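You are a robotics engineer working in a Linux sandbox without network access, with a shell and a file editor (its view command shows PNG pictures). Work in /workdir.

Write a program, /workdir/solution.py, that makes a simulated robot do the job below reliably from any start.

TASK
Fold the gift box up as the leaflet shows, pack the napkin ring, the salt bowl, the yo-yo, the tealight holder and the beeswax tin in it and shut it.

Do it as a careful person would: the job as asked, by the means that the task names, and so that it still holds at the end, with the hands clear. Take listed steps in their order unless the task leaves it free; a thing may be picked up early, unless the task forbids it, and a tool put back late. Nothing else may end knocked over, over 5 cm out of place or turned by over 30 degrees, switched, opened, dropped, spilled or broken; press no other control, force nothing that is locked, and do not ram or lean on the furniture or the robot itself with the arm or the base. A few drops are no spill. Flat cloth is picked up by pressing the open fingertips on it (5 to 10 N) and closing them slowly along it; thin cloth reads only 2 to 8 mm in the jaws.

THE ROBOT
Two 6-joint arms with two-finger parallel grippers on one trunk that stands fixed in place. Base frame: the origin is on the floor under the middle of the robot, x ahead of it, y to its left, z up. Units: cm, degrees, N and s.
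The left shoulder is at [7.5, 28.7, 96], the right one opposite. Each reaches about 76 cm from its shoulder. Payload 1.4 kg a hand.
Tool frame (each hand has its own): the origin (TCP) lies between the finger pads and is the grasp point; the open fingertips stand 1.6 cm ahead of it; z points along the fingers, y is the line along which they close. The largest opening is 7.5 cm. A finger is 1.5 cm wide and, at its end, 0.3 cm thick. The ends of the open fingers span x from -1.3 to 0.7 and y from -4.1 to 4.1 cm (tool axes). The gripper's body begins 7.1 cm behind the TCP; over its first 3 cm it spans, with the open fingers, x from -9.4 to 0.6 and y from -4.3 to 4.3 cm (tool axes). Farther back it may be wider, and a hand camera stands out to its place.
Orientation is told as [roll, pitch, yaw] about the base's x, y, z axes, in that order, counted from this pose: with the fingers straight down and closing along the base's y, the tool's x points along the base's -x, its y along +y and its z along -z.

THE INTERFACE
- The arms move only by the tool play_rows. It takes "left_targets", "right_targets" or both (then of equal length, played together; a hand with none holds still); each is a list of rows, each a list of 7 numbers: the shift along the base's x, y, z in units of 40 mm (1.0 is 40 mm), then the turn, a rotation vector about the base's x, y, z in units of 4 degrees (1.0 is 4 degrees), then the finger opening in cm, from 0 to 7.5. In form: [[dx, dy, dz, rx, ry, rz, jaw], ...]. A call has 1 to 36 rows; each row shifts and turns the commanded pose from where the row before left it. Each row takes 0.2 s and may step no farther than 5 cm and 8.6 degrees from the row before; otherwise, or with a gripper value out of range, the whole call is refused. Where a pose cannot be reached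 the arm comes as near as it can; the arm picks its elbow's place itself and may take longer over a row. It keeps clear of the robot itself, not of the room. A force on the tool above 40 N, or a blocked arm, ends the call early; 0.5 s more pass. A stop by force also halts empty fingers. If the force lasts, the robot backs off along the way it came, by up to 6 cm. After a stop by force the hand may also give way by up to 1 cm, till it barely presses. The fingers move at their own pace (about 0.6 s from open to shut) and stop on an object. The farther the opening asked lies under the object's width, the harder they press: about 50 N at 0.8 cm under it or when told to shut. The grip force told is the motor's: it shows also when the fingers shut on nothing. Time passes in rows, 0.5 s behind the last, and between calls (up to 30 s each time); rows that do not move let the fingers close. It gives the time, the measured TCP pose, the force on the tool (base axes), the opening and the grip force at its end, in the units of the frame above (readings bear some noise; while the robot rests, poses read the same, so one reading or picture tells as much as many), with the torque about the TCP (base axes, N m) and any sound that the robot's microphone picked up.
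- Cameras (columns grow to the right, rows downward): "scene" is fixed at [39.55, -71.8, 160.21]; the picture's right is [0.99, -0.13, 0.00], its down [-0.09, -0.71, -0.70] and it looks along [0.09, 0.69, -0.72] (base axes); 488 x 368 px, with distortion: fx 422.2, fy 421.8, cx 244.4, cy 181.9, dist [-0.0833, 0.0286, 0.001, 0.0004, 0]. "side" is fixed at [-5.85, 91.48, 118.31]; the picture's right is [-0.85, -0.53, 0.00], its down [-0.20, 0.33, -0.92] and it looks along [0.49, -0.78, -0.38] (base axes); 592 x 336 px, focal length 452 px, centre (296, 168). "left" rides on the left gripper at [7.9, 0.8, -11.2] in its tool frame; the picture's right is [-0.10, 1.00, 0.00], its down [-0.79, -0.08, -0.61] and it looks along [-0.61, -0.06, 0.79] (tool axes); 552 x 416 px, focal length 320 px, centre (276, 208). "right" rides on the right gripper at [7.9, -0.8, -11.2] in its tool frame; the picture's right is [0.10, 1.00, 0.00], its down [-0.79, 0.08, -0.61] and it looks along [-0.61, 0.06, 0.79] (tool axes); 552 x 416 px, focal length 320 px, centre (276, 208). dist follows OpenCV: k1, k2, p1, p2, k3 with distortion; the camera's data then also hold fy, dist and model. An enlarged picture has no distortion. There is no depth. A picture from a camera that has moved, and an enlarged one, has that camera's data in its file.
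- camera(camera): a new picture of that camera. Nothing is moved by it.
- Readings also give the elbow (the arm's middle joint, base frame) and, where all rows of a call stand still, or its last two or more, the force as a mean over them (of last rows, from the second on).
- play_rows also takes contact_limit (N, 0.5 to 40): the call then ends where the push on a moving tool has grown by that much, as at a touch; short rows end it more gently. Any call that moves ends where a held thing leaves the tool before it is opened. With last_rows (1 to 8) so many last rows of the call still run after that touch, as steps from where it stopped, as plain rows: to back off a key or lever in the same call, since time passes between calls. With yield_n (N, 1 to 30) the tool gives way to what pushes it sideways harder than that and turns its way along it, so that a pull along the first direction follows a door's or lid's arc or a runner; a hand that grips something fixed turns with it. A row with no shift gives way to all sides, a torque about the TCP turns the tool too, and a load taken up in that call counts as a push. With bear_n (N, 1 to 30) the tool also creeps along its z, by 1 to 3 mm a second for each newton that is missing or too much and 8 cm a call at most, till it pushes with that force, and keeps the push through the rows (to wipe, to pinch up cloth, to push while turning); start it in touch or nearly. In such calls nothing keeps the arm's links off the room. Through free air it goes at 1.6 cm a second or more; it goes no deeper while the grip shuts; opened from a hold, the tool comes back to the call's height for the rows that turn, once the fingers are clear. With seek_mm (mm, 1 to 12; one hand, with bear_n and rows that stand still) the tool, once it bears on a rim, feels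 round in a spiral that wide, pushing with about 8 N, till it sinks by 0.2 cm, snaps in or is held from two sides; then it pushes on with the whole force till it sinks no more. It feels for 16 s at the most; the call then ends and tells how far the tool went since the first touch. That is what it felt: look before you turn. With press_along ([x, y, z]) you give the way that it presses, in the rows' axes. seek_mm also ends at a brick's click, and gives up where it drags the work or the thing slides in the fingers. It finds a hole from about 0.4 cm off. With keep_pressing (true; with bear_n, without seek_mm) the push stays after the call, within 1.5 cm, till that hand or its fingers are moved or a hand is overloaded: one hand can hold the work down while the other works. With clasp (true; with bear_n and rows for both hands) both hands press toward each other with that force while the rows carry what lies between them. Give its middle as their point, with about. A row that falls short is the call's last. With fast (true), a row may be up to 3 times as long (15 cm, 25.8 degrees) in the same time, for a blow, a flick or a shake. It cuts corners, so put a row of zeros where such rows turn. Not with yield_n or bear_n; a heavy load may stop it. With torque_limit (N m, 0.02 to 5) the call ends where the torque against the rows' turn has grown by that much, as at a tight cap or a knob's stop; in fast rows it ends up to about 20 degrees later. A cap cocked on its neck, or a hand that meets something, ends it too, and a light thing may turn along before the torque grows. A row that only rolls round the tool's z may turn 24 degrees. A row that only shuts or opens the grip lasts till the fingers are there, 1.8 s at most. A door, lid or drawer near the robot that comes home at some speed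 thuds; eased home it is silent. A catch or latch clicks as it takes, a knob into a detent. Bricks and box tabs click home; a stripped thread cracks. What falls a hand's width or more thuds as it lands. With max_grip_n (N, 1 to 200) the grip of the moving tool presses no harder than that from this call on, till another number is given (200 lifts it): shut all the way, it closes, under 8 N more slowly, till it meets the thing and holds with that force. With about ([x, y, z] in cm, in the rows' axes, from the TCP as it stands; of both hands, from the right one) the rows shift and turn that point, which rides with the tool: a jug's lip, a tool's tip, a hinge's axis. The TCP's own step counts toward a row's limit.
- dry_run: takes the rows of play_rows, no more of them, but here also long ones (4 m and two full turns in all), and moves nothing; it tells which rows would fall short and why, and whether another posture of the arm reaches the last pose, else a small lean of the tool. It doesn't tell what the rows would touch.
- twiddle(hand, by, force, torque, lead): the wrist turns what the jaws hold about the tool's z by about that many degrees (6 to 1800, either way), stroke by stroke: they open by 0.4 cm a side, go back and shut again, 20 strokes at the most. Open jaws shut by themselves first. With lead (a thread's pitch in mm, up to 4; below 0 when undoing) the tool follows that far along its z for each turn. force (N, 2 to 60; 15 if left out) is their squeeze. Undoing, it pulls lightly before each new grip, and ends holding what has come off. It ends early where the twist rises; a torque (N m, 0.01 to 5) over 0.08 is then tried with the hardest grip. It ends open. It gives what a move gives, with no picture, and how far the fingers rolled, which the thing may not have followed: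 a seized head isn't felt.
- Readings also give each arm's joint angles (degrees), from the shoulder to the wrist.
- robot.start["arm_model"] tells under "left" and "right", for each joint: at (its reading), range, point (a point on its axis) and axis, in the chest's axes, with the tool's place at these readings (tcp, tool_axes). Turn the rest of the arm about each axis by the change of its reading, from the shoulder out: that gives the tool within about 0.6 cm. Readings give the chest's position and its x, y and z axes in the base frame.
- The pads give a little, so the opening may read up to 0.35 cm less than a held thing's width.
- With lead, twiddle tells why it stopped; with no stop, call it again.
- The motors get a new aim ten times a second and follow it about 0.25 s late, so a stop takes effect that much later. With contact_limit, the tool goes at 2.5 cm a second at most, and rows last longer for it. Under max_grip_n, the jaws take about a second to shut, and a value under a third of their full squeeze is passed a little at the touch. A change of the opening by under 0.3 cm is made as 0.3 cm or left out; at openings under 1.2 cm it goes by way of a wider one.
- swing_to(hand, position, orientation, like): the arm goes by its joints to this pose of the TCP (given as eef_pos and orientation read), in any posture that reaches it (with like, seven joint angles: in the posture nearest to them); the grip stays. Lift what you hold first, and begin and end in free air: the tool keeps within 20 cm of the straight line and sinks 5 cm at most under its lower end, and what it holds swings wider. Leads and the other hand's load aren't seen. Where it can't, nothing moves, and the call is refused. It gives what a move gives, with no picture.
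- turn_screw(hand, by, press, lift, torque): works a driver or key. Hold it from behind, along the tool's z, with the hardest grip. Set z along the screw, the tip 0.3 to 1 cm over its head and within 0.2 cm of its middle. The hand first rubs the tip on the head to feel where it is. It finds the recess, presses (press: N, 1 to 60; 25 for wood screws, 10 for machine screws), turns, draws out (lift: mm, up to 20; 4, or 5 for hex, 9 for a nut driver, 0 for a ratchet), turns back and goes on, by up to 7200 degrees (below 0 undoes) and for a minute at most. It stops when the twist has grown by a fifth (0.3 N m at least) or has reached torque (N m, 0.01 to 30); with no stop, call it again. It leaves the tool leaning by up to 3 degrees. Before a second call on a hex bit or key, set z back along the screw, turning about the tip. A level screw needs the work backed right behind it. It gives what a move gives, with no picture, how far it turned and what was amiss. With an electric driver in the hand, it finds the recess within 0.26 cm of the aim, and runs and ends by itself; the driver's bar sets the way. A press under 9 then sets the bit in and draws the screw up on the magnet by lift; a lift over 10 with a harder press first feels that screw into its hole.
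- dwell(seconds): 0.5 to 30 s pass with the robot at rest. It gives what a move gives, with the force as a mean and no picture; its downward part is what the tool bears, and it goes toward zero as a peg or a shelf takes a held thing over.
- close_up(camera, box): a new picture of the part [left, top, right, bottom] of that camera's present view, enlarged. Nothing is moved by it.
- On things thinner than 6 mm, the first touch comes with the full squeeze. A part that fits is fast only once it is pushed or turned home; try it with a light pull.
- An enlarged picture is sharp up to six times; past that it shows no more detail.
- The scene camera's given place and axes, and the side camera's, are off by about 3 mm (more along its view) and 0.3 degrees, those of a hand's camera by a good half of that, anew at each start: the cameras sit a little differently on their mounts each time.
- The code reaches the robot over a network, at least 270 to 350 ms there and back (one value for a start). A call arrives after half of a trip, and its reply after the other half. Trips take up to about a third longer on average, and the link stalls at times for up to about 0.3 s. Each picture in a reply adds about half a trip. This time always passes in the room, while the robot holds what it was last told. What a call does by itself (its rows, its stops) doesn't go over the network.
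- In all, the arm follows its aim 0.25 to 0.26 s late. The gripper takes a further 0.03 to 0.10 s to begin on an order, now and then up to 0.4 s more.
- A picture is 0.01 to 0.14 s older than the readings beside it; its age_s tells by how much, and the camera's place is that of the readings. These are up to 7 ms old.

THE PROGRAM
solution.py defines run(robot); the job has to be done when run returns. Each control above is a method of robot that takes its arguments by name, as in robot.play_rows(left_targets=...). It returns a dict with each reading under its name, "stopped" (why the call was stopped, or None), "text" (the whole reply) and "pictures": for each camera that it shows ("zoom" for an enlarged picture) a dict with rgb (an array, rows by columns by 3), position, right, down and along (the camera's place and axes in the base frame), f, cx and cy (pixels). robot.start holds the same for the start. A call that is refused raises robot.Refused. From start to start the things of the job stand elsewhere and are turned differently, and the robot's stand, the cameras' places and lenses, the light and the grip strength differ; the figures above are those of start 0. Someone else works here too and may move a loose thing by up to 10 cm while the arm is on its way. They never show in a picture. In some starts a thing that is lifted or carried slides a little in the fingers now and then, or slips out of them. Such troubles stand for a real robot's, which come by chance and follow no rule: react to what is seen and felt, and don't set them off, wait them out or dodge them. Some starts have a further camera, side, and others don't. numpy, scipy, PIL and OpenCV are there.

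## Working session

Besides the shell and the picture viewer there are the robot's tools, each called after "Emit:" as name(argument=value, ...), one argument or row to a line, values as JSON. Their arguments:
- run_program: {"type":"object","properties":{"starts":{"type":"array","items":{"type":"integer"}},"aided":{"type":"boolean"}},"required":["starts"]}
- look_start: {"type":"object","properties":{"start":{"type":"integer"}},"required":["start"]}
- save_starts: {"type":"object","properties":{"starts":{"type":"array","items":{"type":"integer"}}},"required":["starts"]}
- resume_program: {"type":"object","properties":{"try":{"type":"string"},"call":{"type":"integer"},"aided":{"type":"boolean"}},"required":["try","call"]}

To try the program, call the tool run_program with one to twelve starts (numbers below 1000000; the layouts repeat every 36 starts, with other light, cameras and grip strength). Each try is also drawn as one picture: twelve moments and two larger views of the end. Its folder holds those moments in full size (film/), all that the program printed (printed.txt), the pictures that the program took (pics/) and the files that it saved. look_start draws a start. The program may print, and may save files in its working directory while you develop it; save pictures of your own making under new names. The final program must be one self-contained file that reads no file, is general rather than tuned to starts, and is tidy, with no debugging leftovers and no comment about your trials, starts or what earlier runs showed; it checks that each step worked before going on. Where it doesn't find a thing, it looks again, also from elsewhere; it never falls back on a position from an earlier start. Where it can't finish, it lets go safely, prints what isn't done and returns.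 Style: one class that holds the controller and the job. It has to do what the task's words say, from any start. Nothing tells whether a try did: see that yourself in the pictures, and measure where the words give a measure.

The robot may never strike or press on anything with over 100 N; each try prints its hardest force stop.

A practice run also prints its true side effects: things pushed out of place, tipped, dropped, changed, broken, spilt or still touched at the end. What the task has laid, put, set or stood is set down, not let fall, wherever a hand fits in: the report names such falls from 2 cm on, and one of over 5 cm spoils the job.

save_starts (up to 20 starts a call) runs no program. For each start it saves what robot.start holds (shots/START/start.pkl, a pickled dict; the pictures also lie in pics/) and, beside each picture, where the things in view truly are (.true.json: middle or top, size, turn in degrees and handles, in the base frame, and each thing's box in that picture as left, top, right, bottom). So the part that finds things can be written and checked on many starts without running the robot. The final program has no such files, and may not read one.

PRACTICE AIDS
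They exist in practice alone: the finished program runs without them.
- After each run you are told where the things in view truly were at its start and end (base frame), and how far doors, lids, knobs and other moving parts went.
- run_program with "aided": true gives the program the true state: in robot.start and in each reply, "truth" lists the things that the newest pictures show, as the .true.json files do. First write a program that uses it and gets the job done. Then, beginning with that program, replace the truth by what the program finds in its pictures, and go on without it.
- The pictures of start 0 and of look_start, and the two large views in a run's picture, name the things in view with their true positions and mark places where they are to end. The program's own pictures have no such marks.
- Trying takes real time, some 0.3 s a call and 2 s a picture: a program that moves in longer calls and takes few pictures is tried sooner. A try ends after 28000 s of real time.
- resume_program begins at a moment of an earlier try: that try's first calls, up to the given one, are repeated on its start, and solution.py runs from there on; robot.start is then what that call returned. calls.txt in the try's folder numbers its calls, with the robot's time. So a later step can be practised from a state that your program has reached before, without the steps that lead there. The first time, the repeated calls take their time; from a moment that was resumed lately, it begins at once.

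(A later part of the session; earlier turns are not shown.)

Emit:
run_program(
  starts=[2018,2021,2024,2027,2030,2033,2036,2039,2042,2045,2048,2051],
)

```text
start 2018: the program ran to its end; ended at 1808 s after 578 calls; force stops 0; side effects: none; picture: runs/121_start2018/film.png
truly, at the start (base frame, cm): gift box middle [37.4, 25.1, 74.1], turned 39.0 degrees; napkin ring middle [34.9, -2.9, 75.2], turned -60.0 degrees; gift box inside top [37.3, 25.2, 74.3], turned 39.0 degrees; salt bowl middle [31.3, -24.8, 75.2], turned -178.0 degrees; yo-yo middle [59.8, -5.6, 75.2], turned 168.0 degrees; tealight holder middle [50.6, -7.8, 75.2], turned 174.0 degrees; beeswax tin middle [51.3, -18.3, 75.0], turned 7.0 degrees; gift box left side middle [28.4, 17.7, 74.1], turned to 0.0 degrees (shut 90.0, open 0.0); gift box left front ear middle [36.2, 8.3, 74.1], turned to -0.0 degrees (shut 90.0, open 0.0); gift box front wall middle [45.1, 15.7, 74.1], turned to -0.0 degrees (shut 90.0, open 0.0); wax brush middle [41.0, -76.0, 77.7], turned -90.0 degrees; cork block middle [34.5, -76.0, 75.8], turned -90.0 degrees; gift box wall top middle [46.9, 13.5, 74.1], turned to -0.0 degrees (shut 90.0, open 0.0); wax pot middle [27.0, -76.0, 76.0], turned -90.0 degrees; gift box left back ear middle [20.8, 27.1, 74.1], turned to 0.0 degrees (shut 90.0, open 0.0); gift box inner wall middle [48.6, 11.4, 74.1], turned to -0.0 degrees (shut 90.0, open 0.0)
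truly, at the end (base frame, cm): gift box middle [40.7, -1.0, 74.1], turned 15.0 degrees; napkin ring middle [40.8, -0.7, 75.5], turned -75.0 degrees; gift box inside top [40.7, -0.8, 74.3], turned 15.0 degrees; salt bowl middle [37.5, -5.9, 75.5], turned -150.0 degrees; yo-yo middle [44.0, 4.5, 75.5], turned -162.0 degrees; tealight holder middle [35.0, 2.1, 75.5], turned -166.0 degrees; beeswax tin middle [46.1, -3.7, 75.3], turned 37.0 degrees; gift box left lid wing middle [32.4, -2.7, 77.2], turned to 97.1 degrees (shut 90.0, open 0.0); gift box left side middle [31.9, -3.3, 76.6], turned to 90.6 degrees (shut 90.0, open 0.0); gift box lid middle [40.5, -0.3, 79.1], turned to 92.1 degrees (shut 90.0, open 0.0); gift box left front ear middle [37.1, -11.6, 76.6], turned to 89.6 degrees (shut 90.0, open 0.0); gift box wall top middle [43.1, -10.0, 79.1], turned to 86.8 degrees (shut 90.0, open 0.0); gift box left back ear middle [32.2, 6.5, 76.6], turned to 89.5 degrees (shut 90.0, open 0.0); gift box lid flap middle [42.9, -9.2, 77.2], turned to 87.5 degrees (shut 90.0, open 0.0); gift box inner wall middle [43.0, -9.6, 76.7], turned to 92.4 degrees (shut 90.0, open 0.0); gift box front wall middle [43.2, -10.3, 76.6], turned to 89.4 degrees (shut 90.0, open 0.0)
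truly, parts that move: gift box left side turns from 90 (shut) to 0 (open) degrees: 0 at the start, 0 to 141.9 on the way, 90.6 at the end; gift box left front ear turns from 90 (shut) to 0 (open) degrees: -0 at the start, -15.9 to 151.2 on the way, 89.6 at the end; gift box front wall turns from 90 (shut) to 0 (open) degrees: -0 at the start, -0 to 90.7 on the way, 89.4 at the end; gift box wall top turns from 90 (shut) to 0 (open) degrees: -0 at the start, -0 to 98.3 on the way, 86.8 at the end; gift box left back ear turns from 90 (shut) to 0 (open) degrees: 0 at the start, -15.9 to 152.2 on the way, 89.5 at the end; gift box inner wall turns from 90 (shut) to 0 (open) degrees: -0 at the start, -0 to 109.7 on the way, 92.4 at the end; gift box back wall turns from 90 (shut) to 0 (open) degrees: -0 at the start, -0.2 to 90.9 on the way, 87.4 at the end; gift box right side turns from 90 (shut) to 0 (open) degrees: 0 at the start, 0 to 137.2 on the way, 89.6 at the end
The box is folded, packed and shut.

start 2021: the program ran to its end; ended at 2204 s after 691 calls; force stops 1, the hardest at 40 N; side effects: none; picture: runs/121_start2021/film.png
truly, at the start (base frame, cm): gift box middle [33.9, 17.3, 74.1], turned -4.0 degrees; napkin ring middle [33.8, -26.3, 75.2], turned 17.0 degrees; gift box inside top [33.9, 17.5, 74.3], turned -4.0 degrees; salt bowl middle [39.1, -16.7, 75.2], turned -177.0 degrees; yo-yo middle [44.6, -25.4, 75.2], turned 47.0 degrees; tealight holder middle [32.1, -35.1, 75.2], turned 168.0 degrees; beeswax tin middle [51.4, -9.4, 75.0], turned 116.0 degrees; gift box left front ear middle [21.6, 5.8, 74.1], turned to -0.0 degrees (shut 90.0, open 0.0); gift box front wall middle [33.2, 5.2, 74.1], turned to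 -0.0 degrees (shut 90.0, open 0.0); gift box wall top middle [33.0, 2.4, 74.1], turned to -0.0 degrees (shut 90.0, open 0.0); gift box inner wall middle [32.8, -0.3, 74.1], turned to 0.0 degrees (shut 90.0, open 0.0); gift box left side middle [22.3, 18.0, 74.1], turned to 0.0 degrees (shut 90.0, open 0.0); gift box right front ear middle [44.7, 4.3, 74.1], turned to -0.0 degrees (shut 90.0, open 0.0); gift box right side middle [45.5, 16.6, 74.1], turned to 0.0 degrees (shut 90.0, open 0.0); gift box left back ear middle [23.1, 30.0, 74.1], turned to 0.0 degrees (shut 90.0, open 0.0); gift box back wall middle [34.6, 29.4, 74.1], turned to -0.0 degrees (shut 90.0, open 0.0)
truly, at the end (base frame, cm): gift box middle [40.4, 0.7, 74.1], turned 12.0 degrees; napkin ring middle [40.8, 0.7, 75.5], turned 32.0 degrees; gift box inside top [40.4, 0.9, 74.3], turned 12.0 degrees; salt bowl middle [37.1, -4.8, 75.5], turned -167.0 degrees; yo-yo middle [44.2, 6.3, 75.5], turned 75.0 degrees; tealight holder middle [35.1, 4.0, 75.5], turned -167.0 degrees; beeswax tin middle [45.9, -2.5, 75.3], turned 128.0 degrees; gift box left lid wing middle [32.1, -0.7, 77.2], turned to 96.7 degrees (shut 90.0, open 0.0); gift box left side middle [31.5, -1.2, 76.6], turned to 90.1 degrees (shut 90.0, open 0.0); gift box lid middle [40.3, 1.4, 79.1], turned to 92.2 degrees (shut 90.0, open 0.0); gift box left front ear middle [36.3, -9.7, 76.6], turned to 89.6 degrees (shut 90.0, open 0.0); gift box wall top middle [42.4, -8.4, 79.1], turned to 87.0 degrees (shut 90.0, open 0.0); gift box lid flap middle [42.2, -7.6, 77.1], turned to 87.4 degrees (shut 90.0, open 0.0); gift box left back ear middle [32.2, 8.5, 76.6], turned to 89.9 degrees (shut 90.0, open 0.0); gift box inner wall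 middle [42.3, -8.1, 76.7], turned to 92.2 degrees (shut 90.0, open 0.0); gift box front wall middle [42.5, -8.8, 76.6], turned to 89.4 degrees (shut 90.0, open 0.0)
truly, parts that move: gift box left front ear turns from 90 (shut) to 0 (open) degrees: -0 at the start, -17.1 to 152.1 on the way, 89.6 at the end; gift box front wall turns from 90 (shut) to 0 (open) degrees: -0 at the start, -0 to 90.6 on the way, 89.4 at the end; gift box wall top turns from 90 (shut) to 0 (open) degrees: -0 at the start, -0 to 98.1 on the way, 87 at the end; gift box inner wall turns from 90 (shut) to 0 (open) degrees: 0 at the start, 0 to 109.9 on the way, 92.2 at the end; gift box left side turns from 90 (shut) to 0 (open) degrees: 0 at the start, 0 to 142.3 on the way, 90.1 at the end; gift box right front ear turns from 90 (shut) to 0 (open) degrees: -0 at the start, -3.9 to 150 on the way, 89.6 at the end; gift box right side turns from 90 (shut) to 0 (open) degrees: 0 at the start, 0 to 136.2 on the way, 89.6 at the end; gift box left back ear turns from 90 (shut) to 0 (open) degrees: 0 at the start, -17 to 153.7 on the way, 89.9 at the end
The box is folded, packed and shut.

start 2024: the program ran to its end; ended at 1904 s after 622 calls; force stops 2, the hardest at 40 N; side effects: none; picture: runs/121_start2024/film.png
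truly, at the start (base frame, cm): gift box middle [32.2, 19.5, 74.1], turned -23.0 degrees; napkin ring middle [24.9, -5.5, 75.2], turned 85.0 degrees; gift box inside top [32.2, 19.7, 74.3], turned -23.0 degrees; salt bowl middle [46.3, -17.5, 75.2], turned 118.0 degrees; yo-yo middle [22.2, -25.1, 75.2], turned 98.0 degrees; tealight holder middle [30.7, -21.7, 75.2], turned 23.0 degrees; beeswax tin middle [40.8, -6.9, 75.0], turned 109.0 degrees; gift box front wall middle [27.4, 8.4, 74.1], turned to -0.0 degrees (shut 90.0, open 0.0); gift box wall top middle [26.3, 5.8, 74.1], turned to -0.0 degrees (shut 90.0, open 0.0); gift box inner wall middle [25.2, 3.3, 74.1], turned to 0.0 degrees (shut 90.0, open 0.0); gift box right side middle [42.9, 15.0, 74.1], turned to 0.0 degrees (shut 90.0, open 0.0); gift box right front ear middle [38.0, 3.7, 74.1], turned to -0.0 degrees (shut 90.0, open 0.0); gift box left side middle [21.5, 24.1, 74.1], turned to 0.0 degrees (shut 90.0, open 0.0); gift box left front ear middle [16.7, 12.9, 74.1], turned to -0.0 degrees (shut 90.0, open 0.0); gift box back wall middle [36.9, 30.7, 74.1], turned to -0.0 degrees (shut 90.0, open 0.0); gift box right back ear middle [47.6, 26.1, 74.1], turned to 0.0 degrees (shut 90.0, open 0.0)
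truly, at the end (base frame, cm): gift box middle [40.2, 0.3, 74.1], turned 14.0 degrees; napkin ring middle [40.1, 0.3, 75.5], turned 112.0 degrees; gift box inside top [40.2, 0.5, 74.3], turned 14.0 degrees; salt bowl middle [37.2, -4.7, 75.5], turned 147.0 degrees; yo-yo middle [43.6, 5.8, 75.5], turned 66.0 degrees; tealight holder middle [34.7, 3.4, 75.5], turned 104.0 degrees; beeswax tin middle [45.7, -2.6, 75.3], turned 108.0 degrees; gift box left lid wing middle [31.9, -1.4, 77.2], turned to 96.6 degrees (shut 90.0, open 0.0); gift box left side middle [31.4, -1.9, 76.6], turned to 90.3 degrees (shut 90.0, open 0.0); gift box lid middle [40.1, 1.0, 79.1], turned to 92.2 degrees (shut 90.0, open 0.0); gift box left front ear middle [36.4, -10.3, 76.6], turned to 89.6 degrees (shut 90.0, open 0.0); gift box wall top middle [42.5, -8.8, 79.1], turned to 87.0 degrees (shut 90.0, open 0.0); gift box left back ear middle [31.8, 7.9, 76.6], turned to 89.4 degrees (shut 90.0, open 0.0); gift box lid flap middle [42.3, -8.0, 77.2], turned to 87.4 degrees (shut 90.0, open 0.0); gift box inner wall middle [42.4, -8.4, 76.7], turned to 92.1 degrees (shut 90.0, open 0.0); gift box front wall middle [42.5, -9.1, 76.6], turned to 89.4 degrees (shut 90.0, open 0.0)
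truly, parts that move: gift box front wall turns from 90 (shut) to 0 (open) degrees: -0 at the start, -0 to 90.7 on the way, 89.4 at the end; gift box wall top turns from 90 (shut) to 0 (open) degrees: -0 at the start, -0 to 98.4 on the way, 87 at the end; gift box inner wall turns from 90 (shut) to 0 (open) degrees: 0 at the start, 0 to 110.7 on the way, 92.1 at the end; gift box right side turns from 90 (shut) to 0 (open) degrees: 0 at the start, 0 to 137.7 on the way, 89.6 at the end; gift box right front ear turns from 90 (shut) to 0 (open) degrees: -0 at the start, -6.7 to 154.9 on the way, 89.6 at the end; gift box left side turns from 90 (shut) to 0 (open) degrees: 0 at the start, 0 to 142 on the way, 90.3 at the end; gift box left front ear turns from 90 (shut) to 0 (open) degrees: -0 at the start, -16.2 to 150.9 on the way, 89.6 at the end; gift box back wall turns from 90 (shut) to 0 (open) degrees: -0 at the start, -0.2 to 91.3 on the way, 87.4 at the end
Trouble in folding the front wall: stopped in row 4 (left hand): the force on the tool passed its limit at 40 N (the readings are from after the stop)
The box is folded, packed and shut.

start 2027: the program ran to its end; ended at 1915 s after 610 calls; force stops 1, the hardest at 40 N; side effects: none; picture: runs/121_start2027/film.png
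truly, at the start (base frame, cm): gift box middle [40.9, 20.4, 74.1], turned 1.0 degrees; napkin ring middle [36.0, -4.0, 75.2], turned 77.0 degrees; gift box inside top [40.9, 20.6, 74.3], turned 1.0 degrees; salt bowl middle [43.2, -13.2, 75.2], turned 26.0 degrees; yo-yo middle [60.9, -7.5, 75.2], turned -26.0 degrees; tealight holder middle [33.1, -15.0, 75.2], turned 92.0 degrees; beeswax tin middle [46.0, -25.2, 75.0], turned -65.0 degrees; gift box left side middle [29.2, 20.2, 74.1], turned to 0.0 degrees (shut 90.0, open 0.0); gift box left front ear middle [29.5, 7.9, 74.1], turned to -0.0 degrees (shut 90.0, open 0.0); gift box front wall middle [41.1, 8.3, 74.1], turned to -0.0 degrees (shut 90.0, open 0.0); gift box wall top middle [41.1, 5.5, 74.1], turned to -0.0 degrees (shut 90.0, open 0.0); gift box inner wall middle [41.2, 2.7, 74.1], turned to 0.0 degrees (shut 90.0, open 0.0); gift box left back ear middle [29.0, 32.2, 74.1], turned to 0.0 degrees (shut 90.0, open 0.0); gift box back wall middle [40.6, 32.5, 74.1], turned to -0.0 degrees (shut 90.0, open 0.0); gift box right side middle [52.5, 20.6, 74.1], turned to 0.0 degrees (shut 90.0, open 0.0); gift box right front ear middle [52.7, 8.4, 74.1], turned to -0.0 degrees (shut 90.0, open 0.0)
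truly, at the end (base frame, cm): gift box middle [40.3, -0.6, 74.1], turned 14.0 degrees; napkin ring middle [39.7, -0.5, 75.5], turned 29.0 degrees; gift box inside top [40.3, -0.4, 74.3], turned 14.0 degrees; salt bowl middle [37.0, -5.8, 75.5], turned 40.0 degrees; yo-yo middle [43.5, 4.7, 75.5], turned 7.0 degrees; tealight holder middle [34.4, 2.6, 75.5], turned 16.0 degrees; beeswax tin middle [45.7, -3.4, 75.3], turned -35.0 degrees; gift box left lid wing middle [32.1, -2.3, 77.1], turned to 98.2 degrees (shut 90.0, open 0.0); gift box left side middle [31.5, -2.8, 76.6], turned to 90.6 degrees (shut 90.0, open 0.0); gift box lid middle [40.2, 0.1, 79.0], turned to 92.6 degrees (shut 90.0, open 0.0); gift box left front ear middle [36.6, -11.1, 76.6], turned to 89.6 degrees (shut 90.0, open 0.0); gift box wall top middle [42.6, -9.6, 79.1], turned to 86.9 degrees (shut 90.0, open 0.0); gift box left back ear middle [31.9, 6.9, 76.6], turned to 89.5 degrees (shut 90.0, open 0.0); gift box lid flap middle [42.4, -8.8, 77.0], turned to 87.1 degrees (shut 90.0, open 0.0); gift box inner wall middle [42.5, -9.3, 76.7], turned to 92.3 degrees (shut 90.0, open 0.0); gift box front wall middle [42.7, -10.0, 76.6], turned to 89.4 degrees (shut 90.0, open 0.0)
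truly, parts that move: gift box left side turns from 90 (shut) to 0 (open) degrees: 0 at the start, 0 to 140.6 on the way, 90.6 at the end; gift box left front ear turns from 90 (shut) to 0 (open) degrees: -0 at the start, -12.6 to 156.4 on the way, 89.6 at the end; gift box front wall turns from 90 (shut) to 0 (open) degrees: -0 at the start, -0 to 90.8 on the way, 89.4 at the end; gift box wall top turns from 90 (shut) to 0 (open) degrees: -0 at the start, -0.1 to 98.1 on the way, 86.9 at the end; gift box inner wall turns from 90 (shut) to 0 (open) degrees: 0 at the start, 0 to 110.1 on the way, 92.3 at the end; gift box left back ear turns from 90 (shut) to 0 (open) degrees: 0 at the start, -12.5 to 150.3 on the way, 89.5 at the end; gift box back wall turns from 90 (shut) to 0 (open) degrees: -0 at the start, -0.4 to 91.3 on the way, 87.6 at the end; gift box right side turns from 90 (shut) to 0 (open) degrees: 0 at the start, 0 to 138.2 on the way, 89.6 at the end
The box is folded, packed and shut.

start 2030: the program ran to its end; ended at 1898 s after 605 calls; force stops 1, the hardest at 40 N; side effects: none; picture: runs/121_start2030/film.png
truly, at the start (base frame, cm): gift box middle [49.2, 23.3, 74.1], turned 1.0 degrees; napkin ring middle [50.1, -3.0, 75.2], turned -119.0 degrees; gift box inside top [49.2, 23.5, 74.3], turned 1.0 degrees; salt bowl middle [36.8, -17.5, 75.2], turned 1.0 degrees; yo-yo middle [45.2, -26.8, 75.2], turned -29.0 degrees; tealight holder middle [44.4, -15.5, 75.2], turned -15.0 degrees; beeswax tin middle [37.5, -4.6, 75.0], turned 163.0 degrees; gift box left front ear middle [37.8, 10.8, 74.1], turned to -0.0 degrees (shut 90.0, open 0.0); gift box left side middle [37.5, 23.1, 74.1], turned to 0.0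 degrees (shut 90.0, open 0.0); gift box front wall middle [49.4, 11.2, 74.1], turned to -0.0 degrees (shut 90.0, open 0.0); gift box wall top middle [49.4, 8.4, 74.1], turned to -0.0 degrees (shut 90.0, open 0.0); gift box inner wall middle [49.5, 5.6, 74.1], turned to 0.0 degrees (shut 90.0, open 0.0); gift box left back ear middle [37.3, 35.1, 74.1], turned to 0.0 degrees (shut 90.0, open 0.0); gift box back wall middle [48.9, 35.4, 74.1], turned to -0.0 degrees (shut 90.0, open 0.0); gift box right front ear middle [61.0, 11.3, 74.1], turned to -0.0 degrees (shut 90.0, open 0.0); gift box right side middle [60.8, 23.5, 74.1], turned to 0.0 degrees (shut 90.0, open 0.0)
truly, at the end (base frame, cm): gift box middle [40.5, 0.5, 74.1], turned 14.0 degrees; napkin ring middle [40.4, 0.6, 75.5], turned -108.0 degrees; gift box inside top [40.5, 0.7, 74.3], turned 14.0 degrees; salt bowl middle [37.2, -4.7, 75.5], turned 15.0 degrees; yo-yo middle [43.9, 6.0, 75.5], turned 14.0 degrees; tealight holder middle [34.9, 3.7, 75.5], turned 15.0 degrees; beeswax tin middle [45.9, -2.2, 75.3], turned 162.0 degrees; gift box left lid wing middle [32.2, -1.2, 77.2], turned to 96.4 degrees (shut 90.0, open 0.0); gift box left side middle [31.7, -1.7, 76.6], turned to 90.7 degrees (shut 90.0, open 0.0); gift box lid middle [40.4, 1.2, 79.1], turned to 92.2 degrees (shut 90.0, open 0.0); gift box left front ear middle [36.9, -10.1, 76.6], turned to 89.6 degrees (shut 90.0, open 0.0); gift box wall top middle [42.9, -8.5, 79.1], turned to 87.0 degrees (shut 90.0, open 0.0); gift box left back ear middle [32.1, 8.0, 76.6], turned to 89.5 degrees (shut 90.0, open 0.0); gift box lid flap middle [42.7, -7.7, 77.2], turned to 87.4 degrees (shut 90.0, open 0.0); gift box inner wall middle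 [42.8, -8.2, 76.7], turned to 92.2 degrees (shut 90.0, open 0.0); gift box front wall middle [42.9, -8.9, 76.6], turned to 89.4 degrees (shut 90.0, open 0.0)
truly, parts that move: gift box left front ear turns from 90 (shut) to 0 (open) degrees: -0 at the start, -13.4 to 152.5 on the way, 89.6 at the end; gift box left side turns from 90 (shut) to 0 (open) degrees: 0 at the start, 0 to 141 on the way, 90.7 at the end; gift box front wall turns from 90 (shut) to 0 (open) degrees: -0 at the start, -0 to 90.7 on the way, 89.4 at the end; gift box wall top turns from 90 (shut) to 0 (open) degrees: -0 at the start, -0 to 98 on the way, 87 at the end; gift box inner wall turns from 90 (shut) to 0 (open) degrees: 0 at the start, 0 to 110.3 on the way, 92.2 at the end; gift box left back ear turns from 90 (shut) to 0 (open) degrees: 0 at the start, -13.4 to 151.5 on the way, 89.5 at the end; gift box back wall turns from 90 (shut) to 0 (open) degrees: -0 at the start, -0.2 to 91.3 on the way, 87.4 at the end; gift box right front ear turns from 90 (shut) to 0 (open) degrees: -0 at the start, -7.2 to 154.2 on the way, 89.6 at the end
The box is folded, packed and shut.

start 2033: the program ran to its end; ended at 1871 s after 583 calls; force stops 0; side effects: none; picture: runs/121_start2033/film.png
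truly, at the start (base frame, cm): gift box middle [38.2, 12.9, 74.1], turned 17.0 degrees; napkin ring middle [34.9, -27.8, 75.2], turned -95.0 degrees; gift box inside top [38.1, 13.1, 74.3], turned 17.0 degrees; salt bowl middle [56.3, -10.2, 75.2], turned 151.0 degrees; yo-yo middle [53.8, -18.5, 75.2], turned 13.0 degrees; tealight holder middle [29.4, -11.0, 75.2], turned 62.0 degrees; beeswax tin middle [25.2, -25.9, 75.0], turned -4.0 degrees; gift box left side middle [27.1, 9.5, 74.1], turned to 0.0 degrees (shut 90.0, open 0.0); gift box left front ear middle [30.7, -2.2, 74.1], turned to -0.0 degrees (shut 90.0, open 0.0); gift box front wall middle [41.7, 1.3, 74.1], turned to -0.0 degrees (shut 90.0, open 0.0); gift box wall top middle [42.6, -1.3, 74.1], turned to -0.0 degrees (shut 90.0, open 0.0); gift box left back ear middle [23.5, 21.0, 74.1], turned to 0.0 degrees (shut 90.0, open 0.0); gift box back wall middle [34.6, 24.5, 74.1], turned to -0.0 degrees (shut 90.0, open 0.0); gift box inner wall middle [43.4, -4.0, 74.1], turned to 0.0 degrees (shut 90.0, open 0.0); gift box right side middle [49.3, 16.3, 74.1], turned to 0.0 degrees (shut 90.0, open 0.0); gift box right front ear middle [52.9, 4.6, 74.1], turned to -0.0 degrees (shut 90.0, open 0.0)
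truly, at the end (base frame, cm): gift box middle [40.8, 0.3, 74.1], turned 14.0 degrees; napkin ring middle [40.7, 0.3, 75.5], turned -51.0 degrees; gift box inside top [40.7, 0.5, 74.3], turned 14.0 degrees; salt bowl middle [37.6, -5.0, 75.5], turned 165.0 degrees; yo-yo middle [44.1, 5.7, 75.5], turned 42.0 degrees; tealight holder middle [35.0, 3.4, 75.5], turned 14.0 degrees; beeswax tin middle [46.1, -2.6, 75.3], turned 26.0 degrees; gift box left lid wing middle [32.4, -1.4, 77.2], turned to 96.2 degrees (shut 90.0, open 0.0); gift box left side middle [31.9, -1.9, 76.6], turned to 90.5 degrees (shut 90.0, open 0.0); gift box lid middle [40.6, 1.0, 79.1], turned to 92.1 degrees (shut 90.0, open 0.0); gift box left front ear middle [37.0, -10.3, 76.6], turned to 89.6 degrees (shut 90.0, open 0.0); gift box wall top middle [43.0, -8.8, 79.1], turned to 86.2 degrees (shut 90.0, open 0.0); gift box left back ear middle [32.3, 7.8, 76.6], turned to 89.6 degrees (shut 90.0, open 0.0); gift box lid flap middle [42.8, -8.0, 77.2], turned to 87.5 degrees (shut 90.0, open 0.0); gift box inner wall middle [42.9, -8.4, 76.7], turned to 93.0 degrees (shut 90.0, open 0.0); gift box front wall middle [43.1, -9.1, 76.6], turned to 89.4 degrees (shut 90.0, open 0.0)
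truly, parts that move: gift box left side turns from 90 (shut) to 0 (open) degrees: 0 at the start, 0 to 139.7 on the way, 90.5 at the end; gift box left front ear turns from 90 (shut) to 0 (open) degrees: -0 at the start, -10.7 to 149.8 on the way, 89.6 at the end; gift box front wall turns from 90 (shut) to 0 (open) degrees: -0 at the start, -0 to 90.7 on the way, 89.4 at the end; gift box wall top turns from 90 (shut) to 0 (open) degrees: -0 at the start, -0 to 98.4 on the way, 86.2 at the end; gift box left back ear turns from 90 (shut) to 0 (open) degrees: 0 at the start, -10.7 to 152.6 on the way, 89.6 at the end; gift box back wall turns from 90 (shut) to 0 (open) degrees: -0 at the start, -0.5 to 91 on the way, 87.5 at the end; gift box inner wall turns from 90 (shut) to 0 (open) degrees: 0 at the start, 0 to 110.6 on the way, 93 at the end; gift box right side turns from 90 (shut) to 0 (open) degrees: 0 at the start, 0 to 136.5 on the way, 89.6 at the end
The box is folded, packed and shut.

start 2036: the program ran to its end; ended at 2055 s after 643 calls; force stops 0; side effects: none; picture: runs/121_start2036/film.png
truly, at the start (base frame, cm): gift box middle [48.9, 21.6, 74.1], turned 3.0 degrees; napkin ring middle [58.6, -1.6, 75.2], turned -162.0 degrees; gift box inside top [48.9, 21.8, 74.3], turned 3.0 degrees; salt bowl middle [55.1, -11.8, 75.2], turned -118.0 degrees; yo-yo middle [57.6, -23.5, 75.2], turned -62.0 degrees; tealight holder middle [70.1, 2.1, 75.2], turned -5.0 degrees; beeswax tin middle [43.3, -10.3, 75.0], turned -127.0 degrees; gift box left front ear middle [38.0, 8.7, 74.1], turned to -0.0 degrees (shut 90.0, open 0.0); gift box left side middle [37.3, 21.0, 74.1], turned to 0.0 degrees (shut 90.0, open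 0.0); gift box front wall middle [49.6, 9.5, 74.1], turned to -0.0 degrees (shut 90.0, open 0.0); gift box wall top middle [49.8, 6.7, 74.1], turned to -0.0 degrees (shut 90.0, open 0.0); gift box inner wall middle [49.9, 4.0, 74.1], turned to 0.0 degrees (shut 90.0, open 0.0); gift box left back ear middle [36.7, 33.0, 74.1], turned to 0.0 degrees (shut 90.0, open 0.0); gift box back wall middle [48.3, 33.7, 74.1], turned to -0.0 degrees (shut 90.0, open 0.0); gift box right front ear middle [61.2, 10.0, 74.1], turned to -0.0 degrees (shut 90.0, open 0.0); gift box right side middle [60.5, 22.2, 74.1], turned to 0.0 degrees (shut 90.0, open 0.0)
truly, at the end (base frame, cm): gift box middle [41.3, -0.3, 74.1], turned 14.0 degrees; napkin ring middle [41.4, -0.3, 75.5], turned -146.0 degrees; gift box inside top [41.2, -0.2, 74.3], turned 14.0 degrees; salt bowl middle [38.1, -5.5, 75.5], turned -102.0 degrees; yo-yo middle [44.4, 5.1, 75.5], turned -33.0 degrees; tealight holder middle [35.9, 2.9, 75.5], turned 14.0 degrees; beeswax tin middle [46.4, -3.4, 75.3], turned -127.0 degrees; gift box left lid wing middle [33.0, -2.0, 77.3], turned to 97.6 degrees (shut 90.0, open 0.0); gift box left side middle [32.4, -2.5, 76.6], turned to 90.3 degrees (shut 90.0, open 0.0); gift box lid middle [41.1, 0.4, 79.2], turned to 91.8 degrees (shut 90.0, open 0.0); gift box left front ear middle [37.5, -10.9, 76.6], turned to 89.6 degrees (shut 90.0, open 0.0); gift box wall top middle [43.5, -9.4, 79.1], turned to 85.9 degrees (shut 90.0, open 0.0); gift box left back ear middle [32.8, 7.2, 76.6], turned to 89.5 degrees (shut 90.0, open 0.0); gift box lid flap middle [43.3, -8.6, 77.3], turned to 87.7 degrees (shut 90.0, open 0.0); gift box inner wall middle [43.4, -9.1, 76.7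], turned to 93.2 degrees (shut 90.0, open 0.0); gift box front wall middle [43.6, -9.7, 76.6], turned to 89.4 degrees (shut 90.0, open 0.0)
truly, parts that move: gift box left front ear turns from 90 (shut) to 0 (open) degrees: -0 at the start, -13.1 to 148.6 on the way, 89.6 at the end; gift box left side turns from 90 (shut) to 0 (open) degrees: 0 at the start, 0 to 140.8 on the way, 90.3 at the end; gift box front wall turns from 90 (shut) to 0 (open) degrees: -0 at the start, -0 to 90.7 on the way, 89.4 at the end; gift box wall top turns from 90 (shut) to 0 (open) degrees: -0 at the start, -0 to 98.2 on the way, 85.9 at the end; gift box inner wall turns from 90 (shut) to 0 (open) degrees: 0 at the start, 0 to 111.8 on the way, 93.2 at the end; gift box left back ear turns from 90 (shut) to 0 (open) degrees: 0 at the start, -13.1 to 153.2 on the way, 89.5 at the end; gift box back wall turns from 90 (shut) to 0 (open) degrees: -0 at the start, -0.3 to 91.1 on the way, 87.4 at the end; gift box right front ear turns from 90 (shut) to 0 (open) degrees: -0 at the start, -8.3 to 151.4 on the way, 89.6 at the end
The box is folded, packed and shut.

start 2039: the program ran to its end; ended at 2108 s after 659 calls; force stops 0; side effects: none; picture: runs/121_start2039/film.png
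truly, at the start (base frame, cm): gift box middle [32.1, 37.3, 74.1], turned -7.0 degrees; napkin ring middle [34.0, -6.8, 75.2], turned -122.0 degrees; gift box inside top [32.1, 37.5, 74.3], turned -7.0 degrees; salt bowl middle [43.1, -1.2, 75.2], turned 135.0 degrees; yo-yo middle [24.1, 12.4, 75.2], turned -175.0 degrees; tealight holder middle [33.0, 2.8, 75.2], turned -119.0 degrees; beeswax tin middle [23.9, -0.7, 75.0], turned -87.0 degrees; gift box back wall middle [33.6, 49.4, 74.1], turned to -0.0 degrees (shut 90.0, open 0.0); gift box right side middle [43.6, 35.9, 74.1], turned to 0.0 degrees (shut 90.0, open 0.0); gift box left side middle [20.6, 38.8, 74.1], turned to 0.0 degrees (shut 90.0, open 0.0); gift box right back ear middle [45.1, 47.9, 74.1], turned to 0.0 degrees (shut 90.0, open 0.0); gift box front wall middle [30.6, 25.3, 74.1], turned to -0.0 degrees (shut 90.0, open 0.0); gift box inner wall middle [29.9, 19.8, 74.1], turned to 0.0 degrees (shut 90.0, open 0.0); gift box left back ear middle [22.1, 50.7, 74.1], turned to 0.0 degrees (shut 90.0, open 0.0); gift box wall top middle [30.3, 22.5, 74.1], turned to -0.0 degrees (shut 90.0, open 0.0); gift box right front ear middle [42.1, 23.7, 74.1], turned to -0.0 degrees (shut 90.0, open 0.0)
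truly, at the end (base frame, cm): gift box middle [41.4, 0.1, 74.1], turned 15.0 degrees; napkin ring middle [41.3, -0.3, 75.5], turned -107.0 degrees; gift box inside top [41.4, 0.2, 74.3], turned 15.0 degrees; salt bowl middle [38.4, -5.3, 75.5], turned 142.0 degrees; yo-yo middle [44.8, 5.1, 75.5], turned 153.0 degrees; tealight holder middle [35.5, 2.6, 75.5], turned -74.0 degrees; beeswax tin middle [46.7, -3.0, 75.3], turned -116.0 degrees; gift box left lid wing middle [33.2, -1.8, 77.1], turned to 98.6 degrees (shut 90.0, open 0.0); gift box left side middle [32.6, -2.3, 76.6], turned to 90.1 degrees (shut 90.0, open 0.0); gift box lid middle [41.2, 0.7, 79.0], turned to 92.6 degrees (shut 90.0, open 0.0); gift box wall top middle [43.9, -9.0, 79.1], turned to 85.4 degrees (shut 90.0, open 0.0); gift box left back ear middle [32.8, 7.4, 76.6], turned to 89.7 degrees (shut 90.0, open 0.0); gift box lid flap middle [43.7, -8.2, 77.0], turned to 87.0 degrees (shut 90.0, open 0.0); gift box inner wall middle [43.8, -8.6, 76.7], turned to 93.7 degrees (shut 90.0, open 0.0); gift box front wall middle [44.0, -9.3, 76.6], turned to 89.4 degrees (shut 90.0, open 0.0); gift box back wall middle [38.9, 9.5, 76.6], turned to 87.5 degrees (shut 90.0, open 0.0)
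truly, parts that move: gift box back wall turns from 90 (shut) to 0 (open) degrees: -0 at the start, -0.1 to 89.7 on the way, 87.5 at the end; gift box right side turns from 90 (shut) to 0 (open) degrees: 0 at the start, 0 to 136.8 on the way, 89.6 at the end; gift box left side turns from 90 (shut) to 0 (open) degrees: 0 at the start, 0 to 141.6 on the way, 90.1 at the end; gift box right back ear turns from 90 (shut) to 0 (open) degrees: 0 at the start, -5.2 to 152.9 on the way, 89.6 at the end; gift box front wall turns from 90 (shut) to 0 (open) degrees: -0 at the start, -0 to 90.7 on the way, 89.4 at the end; gift box inner wall turns from 90 (shut) to 0 (open) degrees: 0 at the start, 0 to 110.6 on the way, 93.7 at the end; gift box left back ear turns from 90 (shut) to 0 (open) degrees: 0 at the start, -14.7 to 153.6 on the way, 89.7 at the end; gift box wall top turns from 90 (shut) to 0 (open) degrees: -0 at the start, -0 to 97.9 on the way, 85.4 at the end
The box is folded, packed and shut.

start 2042: the program ran to its end; ended at 1844 s after 588 calls; force stops 0; side effects: none; picture: runs/121_start2042/film.png
truly, at the start (base frame, cm): gift box middle [40.3, 23.9, 74.1], turned 26.0 degrees; napkin ring middle [33.9, -14.8, 75.2], turned -87.0 degrees; gift box inside top [40.2, 24.0, 74.3], turned 26.0 degrees; salt bowl middle [39.8, -4.6, 75.2], turned -28.0 degrees; yo-yo middle [51.1, -4.0, 75.2], turned 11.0 degrees; tealight holder middle [44.4, -16.7, 75.2], turned -54.0 degrees; beeswax tin middle [28.0, -1.8, 75.0], turned -75.0 degrees; gift box left side middle [29.9, 18.7, 74.1], turned to 0.0 degrees (shut 90.0, open 0.0); gift box left front ear middle [35.4, 7.7, 74.1], turned to -0.0 degrees (shut 90.0, open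 0.0); gift box left back ear middle [24.5, 29.5, 74.1], turned to 0.0 degrees (shut 90.0, open 0.0); gift box front wall middle [45.7, 13.0, 74.1], turned to -0.0 degrees (shut 90.0, open 0.0); gift box inner wall middle [48.2, 8.1, 74.1], turned to 0.0 degrees (shut 90.0, open 0.0); gift box wall top middle [46.9, 10.5, 74.1], turned to -0.0 degrees (shut 90.0, open 0.0); gift box back wall middle [34.9, 34.7, 74.1], turned to -0.0 degrees (shut 90.0, open 0.0); gift box right side middle [50.7, 29.0, 74.1], turned to 0.0 degrees (shut 90.0, open 0.0); gift box right front ear middle [56.1, 18.1, 74.1], turned to -0.0 degrees (shut 90.0, open 0.0)
truly, at the end (base frame, cm): gift box middle [40.2, -0.5, 74.1], turned 15.0 degrees; napkin ring middle [40.3, -0.3, 75.5], turned -82.0 degrees; gift box inside top [40.1, -0.4, 74.3], turned 15.0 degrees; salt bowl middle [37.0, -5.7, 75.5], turned -47.0 degrees; yo-yo middle [43.5, 4.8, 75.5], turned 26.0 degrees; tealight holder middle [34.9, 2.7, 75.5], turned -75.0 degrees; beeswax tin middle [45.3, -3.1, 75.3], turned -89.0 degrees; gift box left lid wing middle [31.9, -2.4, 77.1], turned to 96.4 degrees (shut 90.0, open 0.0); gift box left side middle [31.4, -2.9, 76.6], turned to 91.3 degrees (shut 90.0, open 0.0); gift box lid middle [40.0, 0.1, 79.0], turned to 92.8 degrees (shut 90.0, open 0.0); gift box wall top middle [42.6, -9.6, 79.1], turned to 85.5 degrees (shut 90.0, open 0.0); gift box left front ear middle [36.6, -11.2, 76.5], turned to 89.6 degrees (shut 90.0, open 0.0); gift box left back ear middle [31.7, 6.8, 76.5], turned to 90.0 degrees (shut 90.0, open 0.0); gift box lid flap middle [42.4, -8.8, 76.9], turned to 86.9 degrees (shut 90.0, open 0.0); gift box inner wall middle [42.5, -9.2, 76.7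], turned to 93.6 degrees (shut 90.0, open 0.0); gift box front wall middle [42.7, -9.9, 76.6], turned to 89.4 degrees (shut 90.0, open 0.0)
truly, parts that move: gift box left side turns from 90 (shut) to 0 (open) degrees: 0 at the start, 0 to 139.5 on the way, 91.3 at the end; gift box left front ear turns from 90 (shut) to 0 (open) degrees: -0 at the start, -10.2 to 150.5 on the way, 89.6 at the end; gift box left back ear turns from 90 (shut) to 0 (open) degrees: 0 at the start, -10.2 to 153.3 on the way, 90 at the end; gift box front wall turns from 90 (shut) to 0 (open) degrees: -0 at the start, -0 to 90.7 on the way, 89.4 at the end; gift box inner wall turns from 90 (shut) to 0 (open) degrees: 0 at the start, 0 to 110.3 on the way, 93.6 at the end; gift box wall top turns from 90 (shut) to 0 (open) degrees: -0 at the start, -0 to 97.3 on the way, 85.5 at the end; gift box back wall turns from 90 (shut) to 0 (open) degrees: -0 at the start, -0.1 to 90.9 on the way, 87.5 at the end; gift box right side turns from 90 (shut) to 0 (open) degrees: 0 at the start, 0 to 138.5 on the way, 89.6 at the end
The box is folded, packed and shut.

start 2045: the program ran to its end; ended at 2042 s after 624 calls; force stops 1, the hardest at 40 N; side effects: none; picture: runs/121_start2045/film.png
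truly, at the start (base frame, cm): gift box middle [50.9, 17.3, 74.1], turned 7.0 degrees; napkin ring middle [67.7, -9.9, 75.2], turned 141.0 degrees; gift box inside top [50.9, 17.5, 74.3], turned 7.0 degrees; salt bowl middle [43.6, -7.2, 75.2], turned 149.0 degrees; yo-yo middle [61.2, -22.1, 75.2], turned -106.0 degrees; tealight holder middle [42.3, -21.9, 75.2], turned -86.0 degrees; beeswax tin middle [52.7, -18.5, 75.0], turned 66.0 degrees; gift box left front ear middle [40.8, 3.9, 74.1], turned to -0.0 degrees (shut 90.0, open 0.0); gift box left side middle [39.3, 16.0, 74.1], turned to 0.0 degrees (shut 90.0, open 0.0); gift box left back ear middle [38.0, 28.0, 74.1], turned to 0.0 degrees (shut 90.0, open 0.0); gift box front wall middle [52.3, 5.3, 74.1], turned to -0.0 degrees (shut 90.0, open 0.0); gift box wall top middle [52.6, 2.5, 74.1], turned to -0.0 degrees (shut 90.0, open 0.0); gift box inner wall middle [52.9, -0.2, 74.1], turned to 0.0 degrees (shut 90.0, open 0.0); gift box back wall middle [49.5, 29.4, 74.1], turned to -0.0 degrees (shut 90.0, open 0.0); gift box left lid wing middle [37.6, 40.0, 74.1], turned to 0.0 degrees (shut 90.0, open 0.0)
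truly, at the end (base frame, cm): gift box middle [40.9, -0.2, 74.1], turned 13.0 degrees; napkin ring middle [40.9, 0.0, 75.5], turned 140.0 degrees; gift box inside top [40.8, 0.0, 74.3], turned 13.0 degrees; salt bowl middle [37.6, -5.3, 75.5], turned 164.0 degrees; yo-yo middle [44.2, 5.2, 75.5], turned -77.0 degrees; tealight holder middle [35.3, 3.1, 75.5], turned -76.0 degrees; beeswax tin middle [46.1, -3.0, 75.3], turned 80.0 degrees; gift box left lid wing middle [32.5, -1.8, 77.3], turned to 94.9 degrees (shut 90.0, open 0.0); gift box left side middle [32.0, -2.3, 76.6], turned to 90.4 degrees (shut 90.0, open 0.0); gift box lid middle [40.7, 0.5, 79.2], turned to 91.9 degrees (shut 90.0, open 0.0); gift box left front ear middle [37.0, -10.7, 76.6], turned to 89.6 degrees (shut 90.0, open 0.0); gift box wall top middle [43.0, -9.3, 79.1], turned to 86.2 degrees (shut 90.0, open 0.0); gift box left back ear middle [32.5, 7.4, 76.6], turned to 89.5 degrees (shut 90.0, open 0.0); gift box lid flap middle [42.9, -8.5, 77.3], turned to 87.6 degrees (shut 90.0, open 0.0); gift box inner wall middle [43.0, -8.9, 76.7], turned to 92.9 degrees (shut 90.0, open 0.0); gift box front wall middle [43.1, -9.6, 76.6], turned to 89.4 degrees (shut 90.0, open 0.0)
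truly, parts that move: gift box left front ear turns from 90 (shut) to 0 (open) degrees: -0 at the start, -13 to 151.2 on the way, 89.6 at the end; gift box left side turns from 90 (shut) to 0 (open) degrees: 0 at the start, 0 to 140.8 on the way, 90.4 at the end; gift box left back ear turns from 90 (shut) to 0 (open) degrees: 0 at the start, -13 to 151.5 on the way, 89.5 at the end; gift box front wall turns from 90 (shut) to 0 (open) degrees: -0 at the start, -0 to 90.7 on the way, 89.4 at the end; gift box wall top turns from 90 (shut) to 0 (open) degrees: -0 at the start, -0 to 98.4 on the way, 86.2 at the end; gift box inner wall turns from 90 (shut) to 0 (open) degrees: 0 at the start, 0 to 110.3 on the way, 92.9 at the end; gift box back wall turns from 90 (shut) to 0 (open) degrees: -0 at the start, -0.1 to 91.3 on the way, 87.4 at the end; gift box left lid wing turns from 90 (shut) to 0 (open) degrees: 0 at the start, 0 to 159.4 on the way, 94.9 at the end
The box is folded, packed and shut.

start 2048: the program ran to its end; ended at 2019 s after 635 calls; force stops 1, the hardest at 40 N; side effects: none; picture: runs/121_start2048/film.png
truly, at the start (base frame, cm): gift box middle [41.8, 30.3, 74.1], turned -7.0 degrees; napkin ring middle [30.6, 5.7, 75.2], turned -128.0 degrees; gift box inside top [41.8, 30.5, 74.3], turned -7.0 degrees; salt bowl middle [40.0, 3.8, 75.2], turned -66.0 degrees; yo-yo middle [39.8, -13.3, 75.2], turned -88.0 degrees; tealight holder middle [41.8, -4.0, 75.2], turned 180.0 degrees; beeswax tin middle [50.4, -14.0, 75.0], turned -43.0 degrees; gift box left front ear middle [28.8, 19.6, 74.1], turned to -0.0 degrees (shut 90.0, open 0.0); gift box left side middle [30.3, 31.8, 74.1], turned to 0.0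 degrees (shut 90.0, open 0.0); gift box front wall middle [40.3, 18.3, 74.1], turned to -0.0 degrees (shut 90.0, open 0.0); gift box wall top middle [39.9, 15.5, 74.1], turned to -0.0 degrees (shut 90.0, open 0.0); gift box inner wall middle [39.6, 12.8, 74.1], turned to 0.0 degrees (shut 90.0, open 0.0); gift box left back ear middle [31.8, 43.7, 74.1], turned to 0.0 degrees (shut 90.0, open 0.0); gift box back wall middle [43.3, 42.3, 74.1], turned to -0.0 degrees (shut 90.0, open 0.0); gift box right front ear middle [51.8, 16.7, 74.1], turned to -0.0 degrees (shut 90.0, open 0.0); gift box right side middle [53.3, 28.8, 74.1], turned to 0.0 degrees (shut 90.0, open 0.0)
truly, at the end (base frame, cm): gift box middle [40.8, 0.7, 74.1], turned 14.0 degrees; napkin ring middle [40.5, 0.7, 75.5], turned -143.0 degrees; gift box inside top [40.8, 0.9, 74.3], turned 14.0 degrees; salt bowl middle [37.2, -4.5, 75.5], turned -69.0 degrees; yo-yo middle [44.1, 6.1, 75.5], turned -74.0 degrees; tealight holder middle [35.0, 3.9, 75.5], turned -165.0 degrees; beeswax tin middle [46.2, -2.1, 75.3], turned -30.0 degrees; gift box left lid wing middle [32.5, -1.0, 77.1], turned to 97.5 degrees (shut 90.0, open 0.0); gift box left side middle [32.0, -1.5, 76.6], turned to 90.7 degrees (shut 90.0, open 0.0); gift box lid middle [40.6, 1.4, 79.0], turned to 92.8 degrees (shut 90.0, open 0.0); gift box left front ear middle [37.1, -9.9, 76.6], turned to 89.6 degrees (shut 90.0, open 0.0); gift box wall top middle [43.1, -8.3, 79.1], turned to 86.3 degrees (shut 90.0, open 0.0); gift box left back ear middle [32.3, 8.2, 76.6], turned to 89.8 degrees (shut 90.0, open 0.0); gift box lid flap middle [42.9, -7.5, 76.9], turned to 86.9 degrees (shut 90.0, open 0.0); gift box inner wall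 middle [43.0, -8.0, 76.7], turned to 92.9 degrees (shut 90.0, open 0.0); gift box front wall middle [43.2, -8.7, 76.6], turned to 89.4 degrees (shut 90.0, open 0.0)
truly, parts that move: gift box left front ear turns from 90 (shut) to 0 (open) degrees: -0 at the start, -11.6 to 153.2 on the way, 89.6 at the end; gift box left side turns from 90 (shut) to 0 (open) degrees: 0 at the start, 0 to 140.1 on the way, 90.7 at the end; gift box front wall turns from 90 (shut) to 0 (open) degrees: -0 at the start, -0 to 90.7 on the way, 89.4 at the end; gift box wall top turns from 90 (shut) to 0 (open) degrees: -0 at the start, -0 to 98.4 on the way, 86.3 at the end; gift box inner wall turns from 90 (shut) to 0 (open) degrees: 0 at the start, 0 to 110.1 on the way, 92.9 at the end; gift box left back ear turns from 90 (shut) to 0 (open) degrees: 0 at the start, -11.6 to 153.3 on the way, 89.8 at the end; gift box back wall turns from 90 (shut) to 0 (open) degrees: -0 at the start, -0.2 to 91.1 on the way, 87.5 at the end; gift box right front ear turns from 90 (shut) to 0 (open) degrees: -0 at the start, -5.2 to 152.4 on the way, 89.6 at the end
The box is folded, packed and shut.

start 2051: the program ran to its end; ended at 2242 s after 722 calls; force stops 3, the hardest at 40 N; side effects: none; picture: runs/121_start2051/film.png
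truly, at the start (base frame, cm): gift box middle [48.8, 17.7, 74.1], turned -8.0 degrees; napkin ring middle [57.2, -14.3, 75.2], turned 142.0 degrees; gift box inside top [48.8, 17.8, 74.3], turned -8.0 degrees; salt bowl middle [46.1, -35.7, 75.2], turned 146.0 degrees; yo-yo middle [48.2, -17.6, 75.2], turned -100.0 degrees; tealight holder middle [51.5, -27.1, 75.2], turned -179.0 degrees; beeswax tin middle [66.3, -29.6, 75.0], turned 6.0 degrees; gift box left front ear middle [35.7, 7.1, 74.1], turned to -0.0 degrees (shut 90.0, open 0.0); gift box left side middle [37.3, 19.2, 74.1], turned to 0.0 degrees (shut 90.0, open 0.0); gift box wall top middle [46.8, 2.9, 74.1], turned to -0.0 degrees (shut 90.0, open 0.0); gift box front wall middle [47.2, 5.7, 74.1], turned to -0.0 degrees (shut 90.0, open 0.0); gift box inner wall middle [46.4, 0.2, 74.1], turned to 0.0 degrees (shut 90.0, open 0.0); gift box left back ear middle [39.0, 31.2, 74.1], turned to 0.0 degrees (shut 90.0, open 0.0); gift box right front ear middle [58.7, 4.0, 74.1], turned to -0.0 degrees (shut 90.0, open 0.0); gift box back wall middle [50.5, 29.7, 74.1], turned to -0.0 degrees (shut 90.0, open 0.0); gift box right side middle [60.3, 16.1, 74.1], turned to 0.0 degrees (shut 90.0, open 0.0)
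truly, at the end (base frame, cm): gift box middle [45.3, 0.7, 74.1], turned 14.0 degrees; napkin ring middle [44.9, 0.5, 75.5], turned 172.0 degrees; gift box inside top [45.2, 0.9, 74.3], turned 14.0 degrees; salt bowl middle [42.0, -5.1, 75.5], turned -162.0 degrees; yo-yo middle [48.5, 5.9, 75.5], turned -85.0 degrees; tealight holder middle [39.6, 3.6, 75.5], turned -165.0 degrees; beeswax tin middle [50.5, -2.2, 75.3], turned 20.0 degrees; gift box left lid wing middle [36.9, -1.1, 77.1], turned to 94.0 degrees (shut 90.0, open 0.0); gift box left side middle [36.4, -1.6, 76.6], turned to 90.3 degrees (shut 90.0, open 0.0); gift box lid middle [45.1, 1.4, 79.0], turned to 92.7 degrees (shut 90.0, open 0.0); gift box left front ear middle [41.6, -9.9, 76.6], turned to 89.6 degrees (shut 90.0, open 0.0); gift box wall top middle [47.6, -8.4, 79.1], turned to 86.8 degrees (shut 90.0, open 0.0); gift box left back ear middle [36.8, 8.2, 76.6], turned to 89.4 degrees (shut 90.0, open 0.0); gift box lid flap middle [47.4, -7.6, 77.0], turned to 86.9 degrees (shut 90.0, open 0.0); gift box inner wall middle [47.5, -8.0, 76.7], turned to 92.3 degrees (shut 90.0, open 0.0); gift box front wall middle [47.7, -8.7, 76.6], turned to 89.4 degrees (shut 90.0, open 0.0)
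truly, parts that move: gift box left front ear turns from 90 (shut) to 0 (open) degrees: -0 at the start, -13.1 to 151.3 on the way, 89.6 at the end; gift box left side turns from 90 (shut) to 0 (open) degrees: 0 at the start, 0 to 140.9 on the way, 90.3 at the end; gift box wall top turns from 90 (shut) to 0 (open) degrees: -0 at the start, -0 to 98.3 on the way, 86.8 at the end; gift box front wall turns from 90 (shut) to 0 (open) degrees: -0 at the start, -0 to 90.7 on the way, 89.4 at the end; gift box inner wall turns from 90 (shut) to 0 (open) degrees: 0 at the start, 0 to 109.5 on the way, 92.3 at the end; gift box left back ear turns from 90 (shut) to 0 (open) degrees: 0 at the start, -13.1 to 150.6 on the way, 89.4 at the end; gift box right front ear turns from 90 (shut) to 0 (open) degrees: -0 at the start, -4.2 to 154.6 on the way, 89.6 at the end; gift box back wall turns from 90 (shut) to 0 (open) degrees: -0 at the start, -0.1 to 91.2 on the way, 87.4 at the end
Trouble in folding the front wall: stopped in row 4 (left hand): the force on the tool passed its limit at 40 N (the readings are from after the stop)
Trouble in folding the front wall: stopped in row 4 (left hand): the force on the tool passed its limit at 40 N (the readings are from after the stop)
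The box is folded, packed and shut.
```

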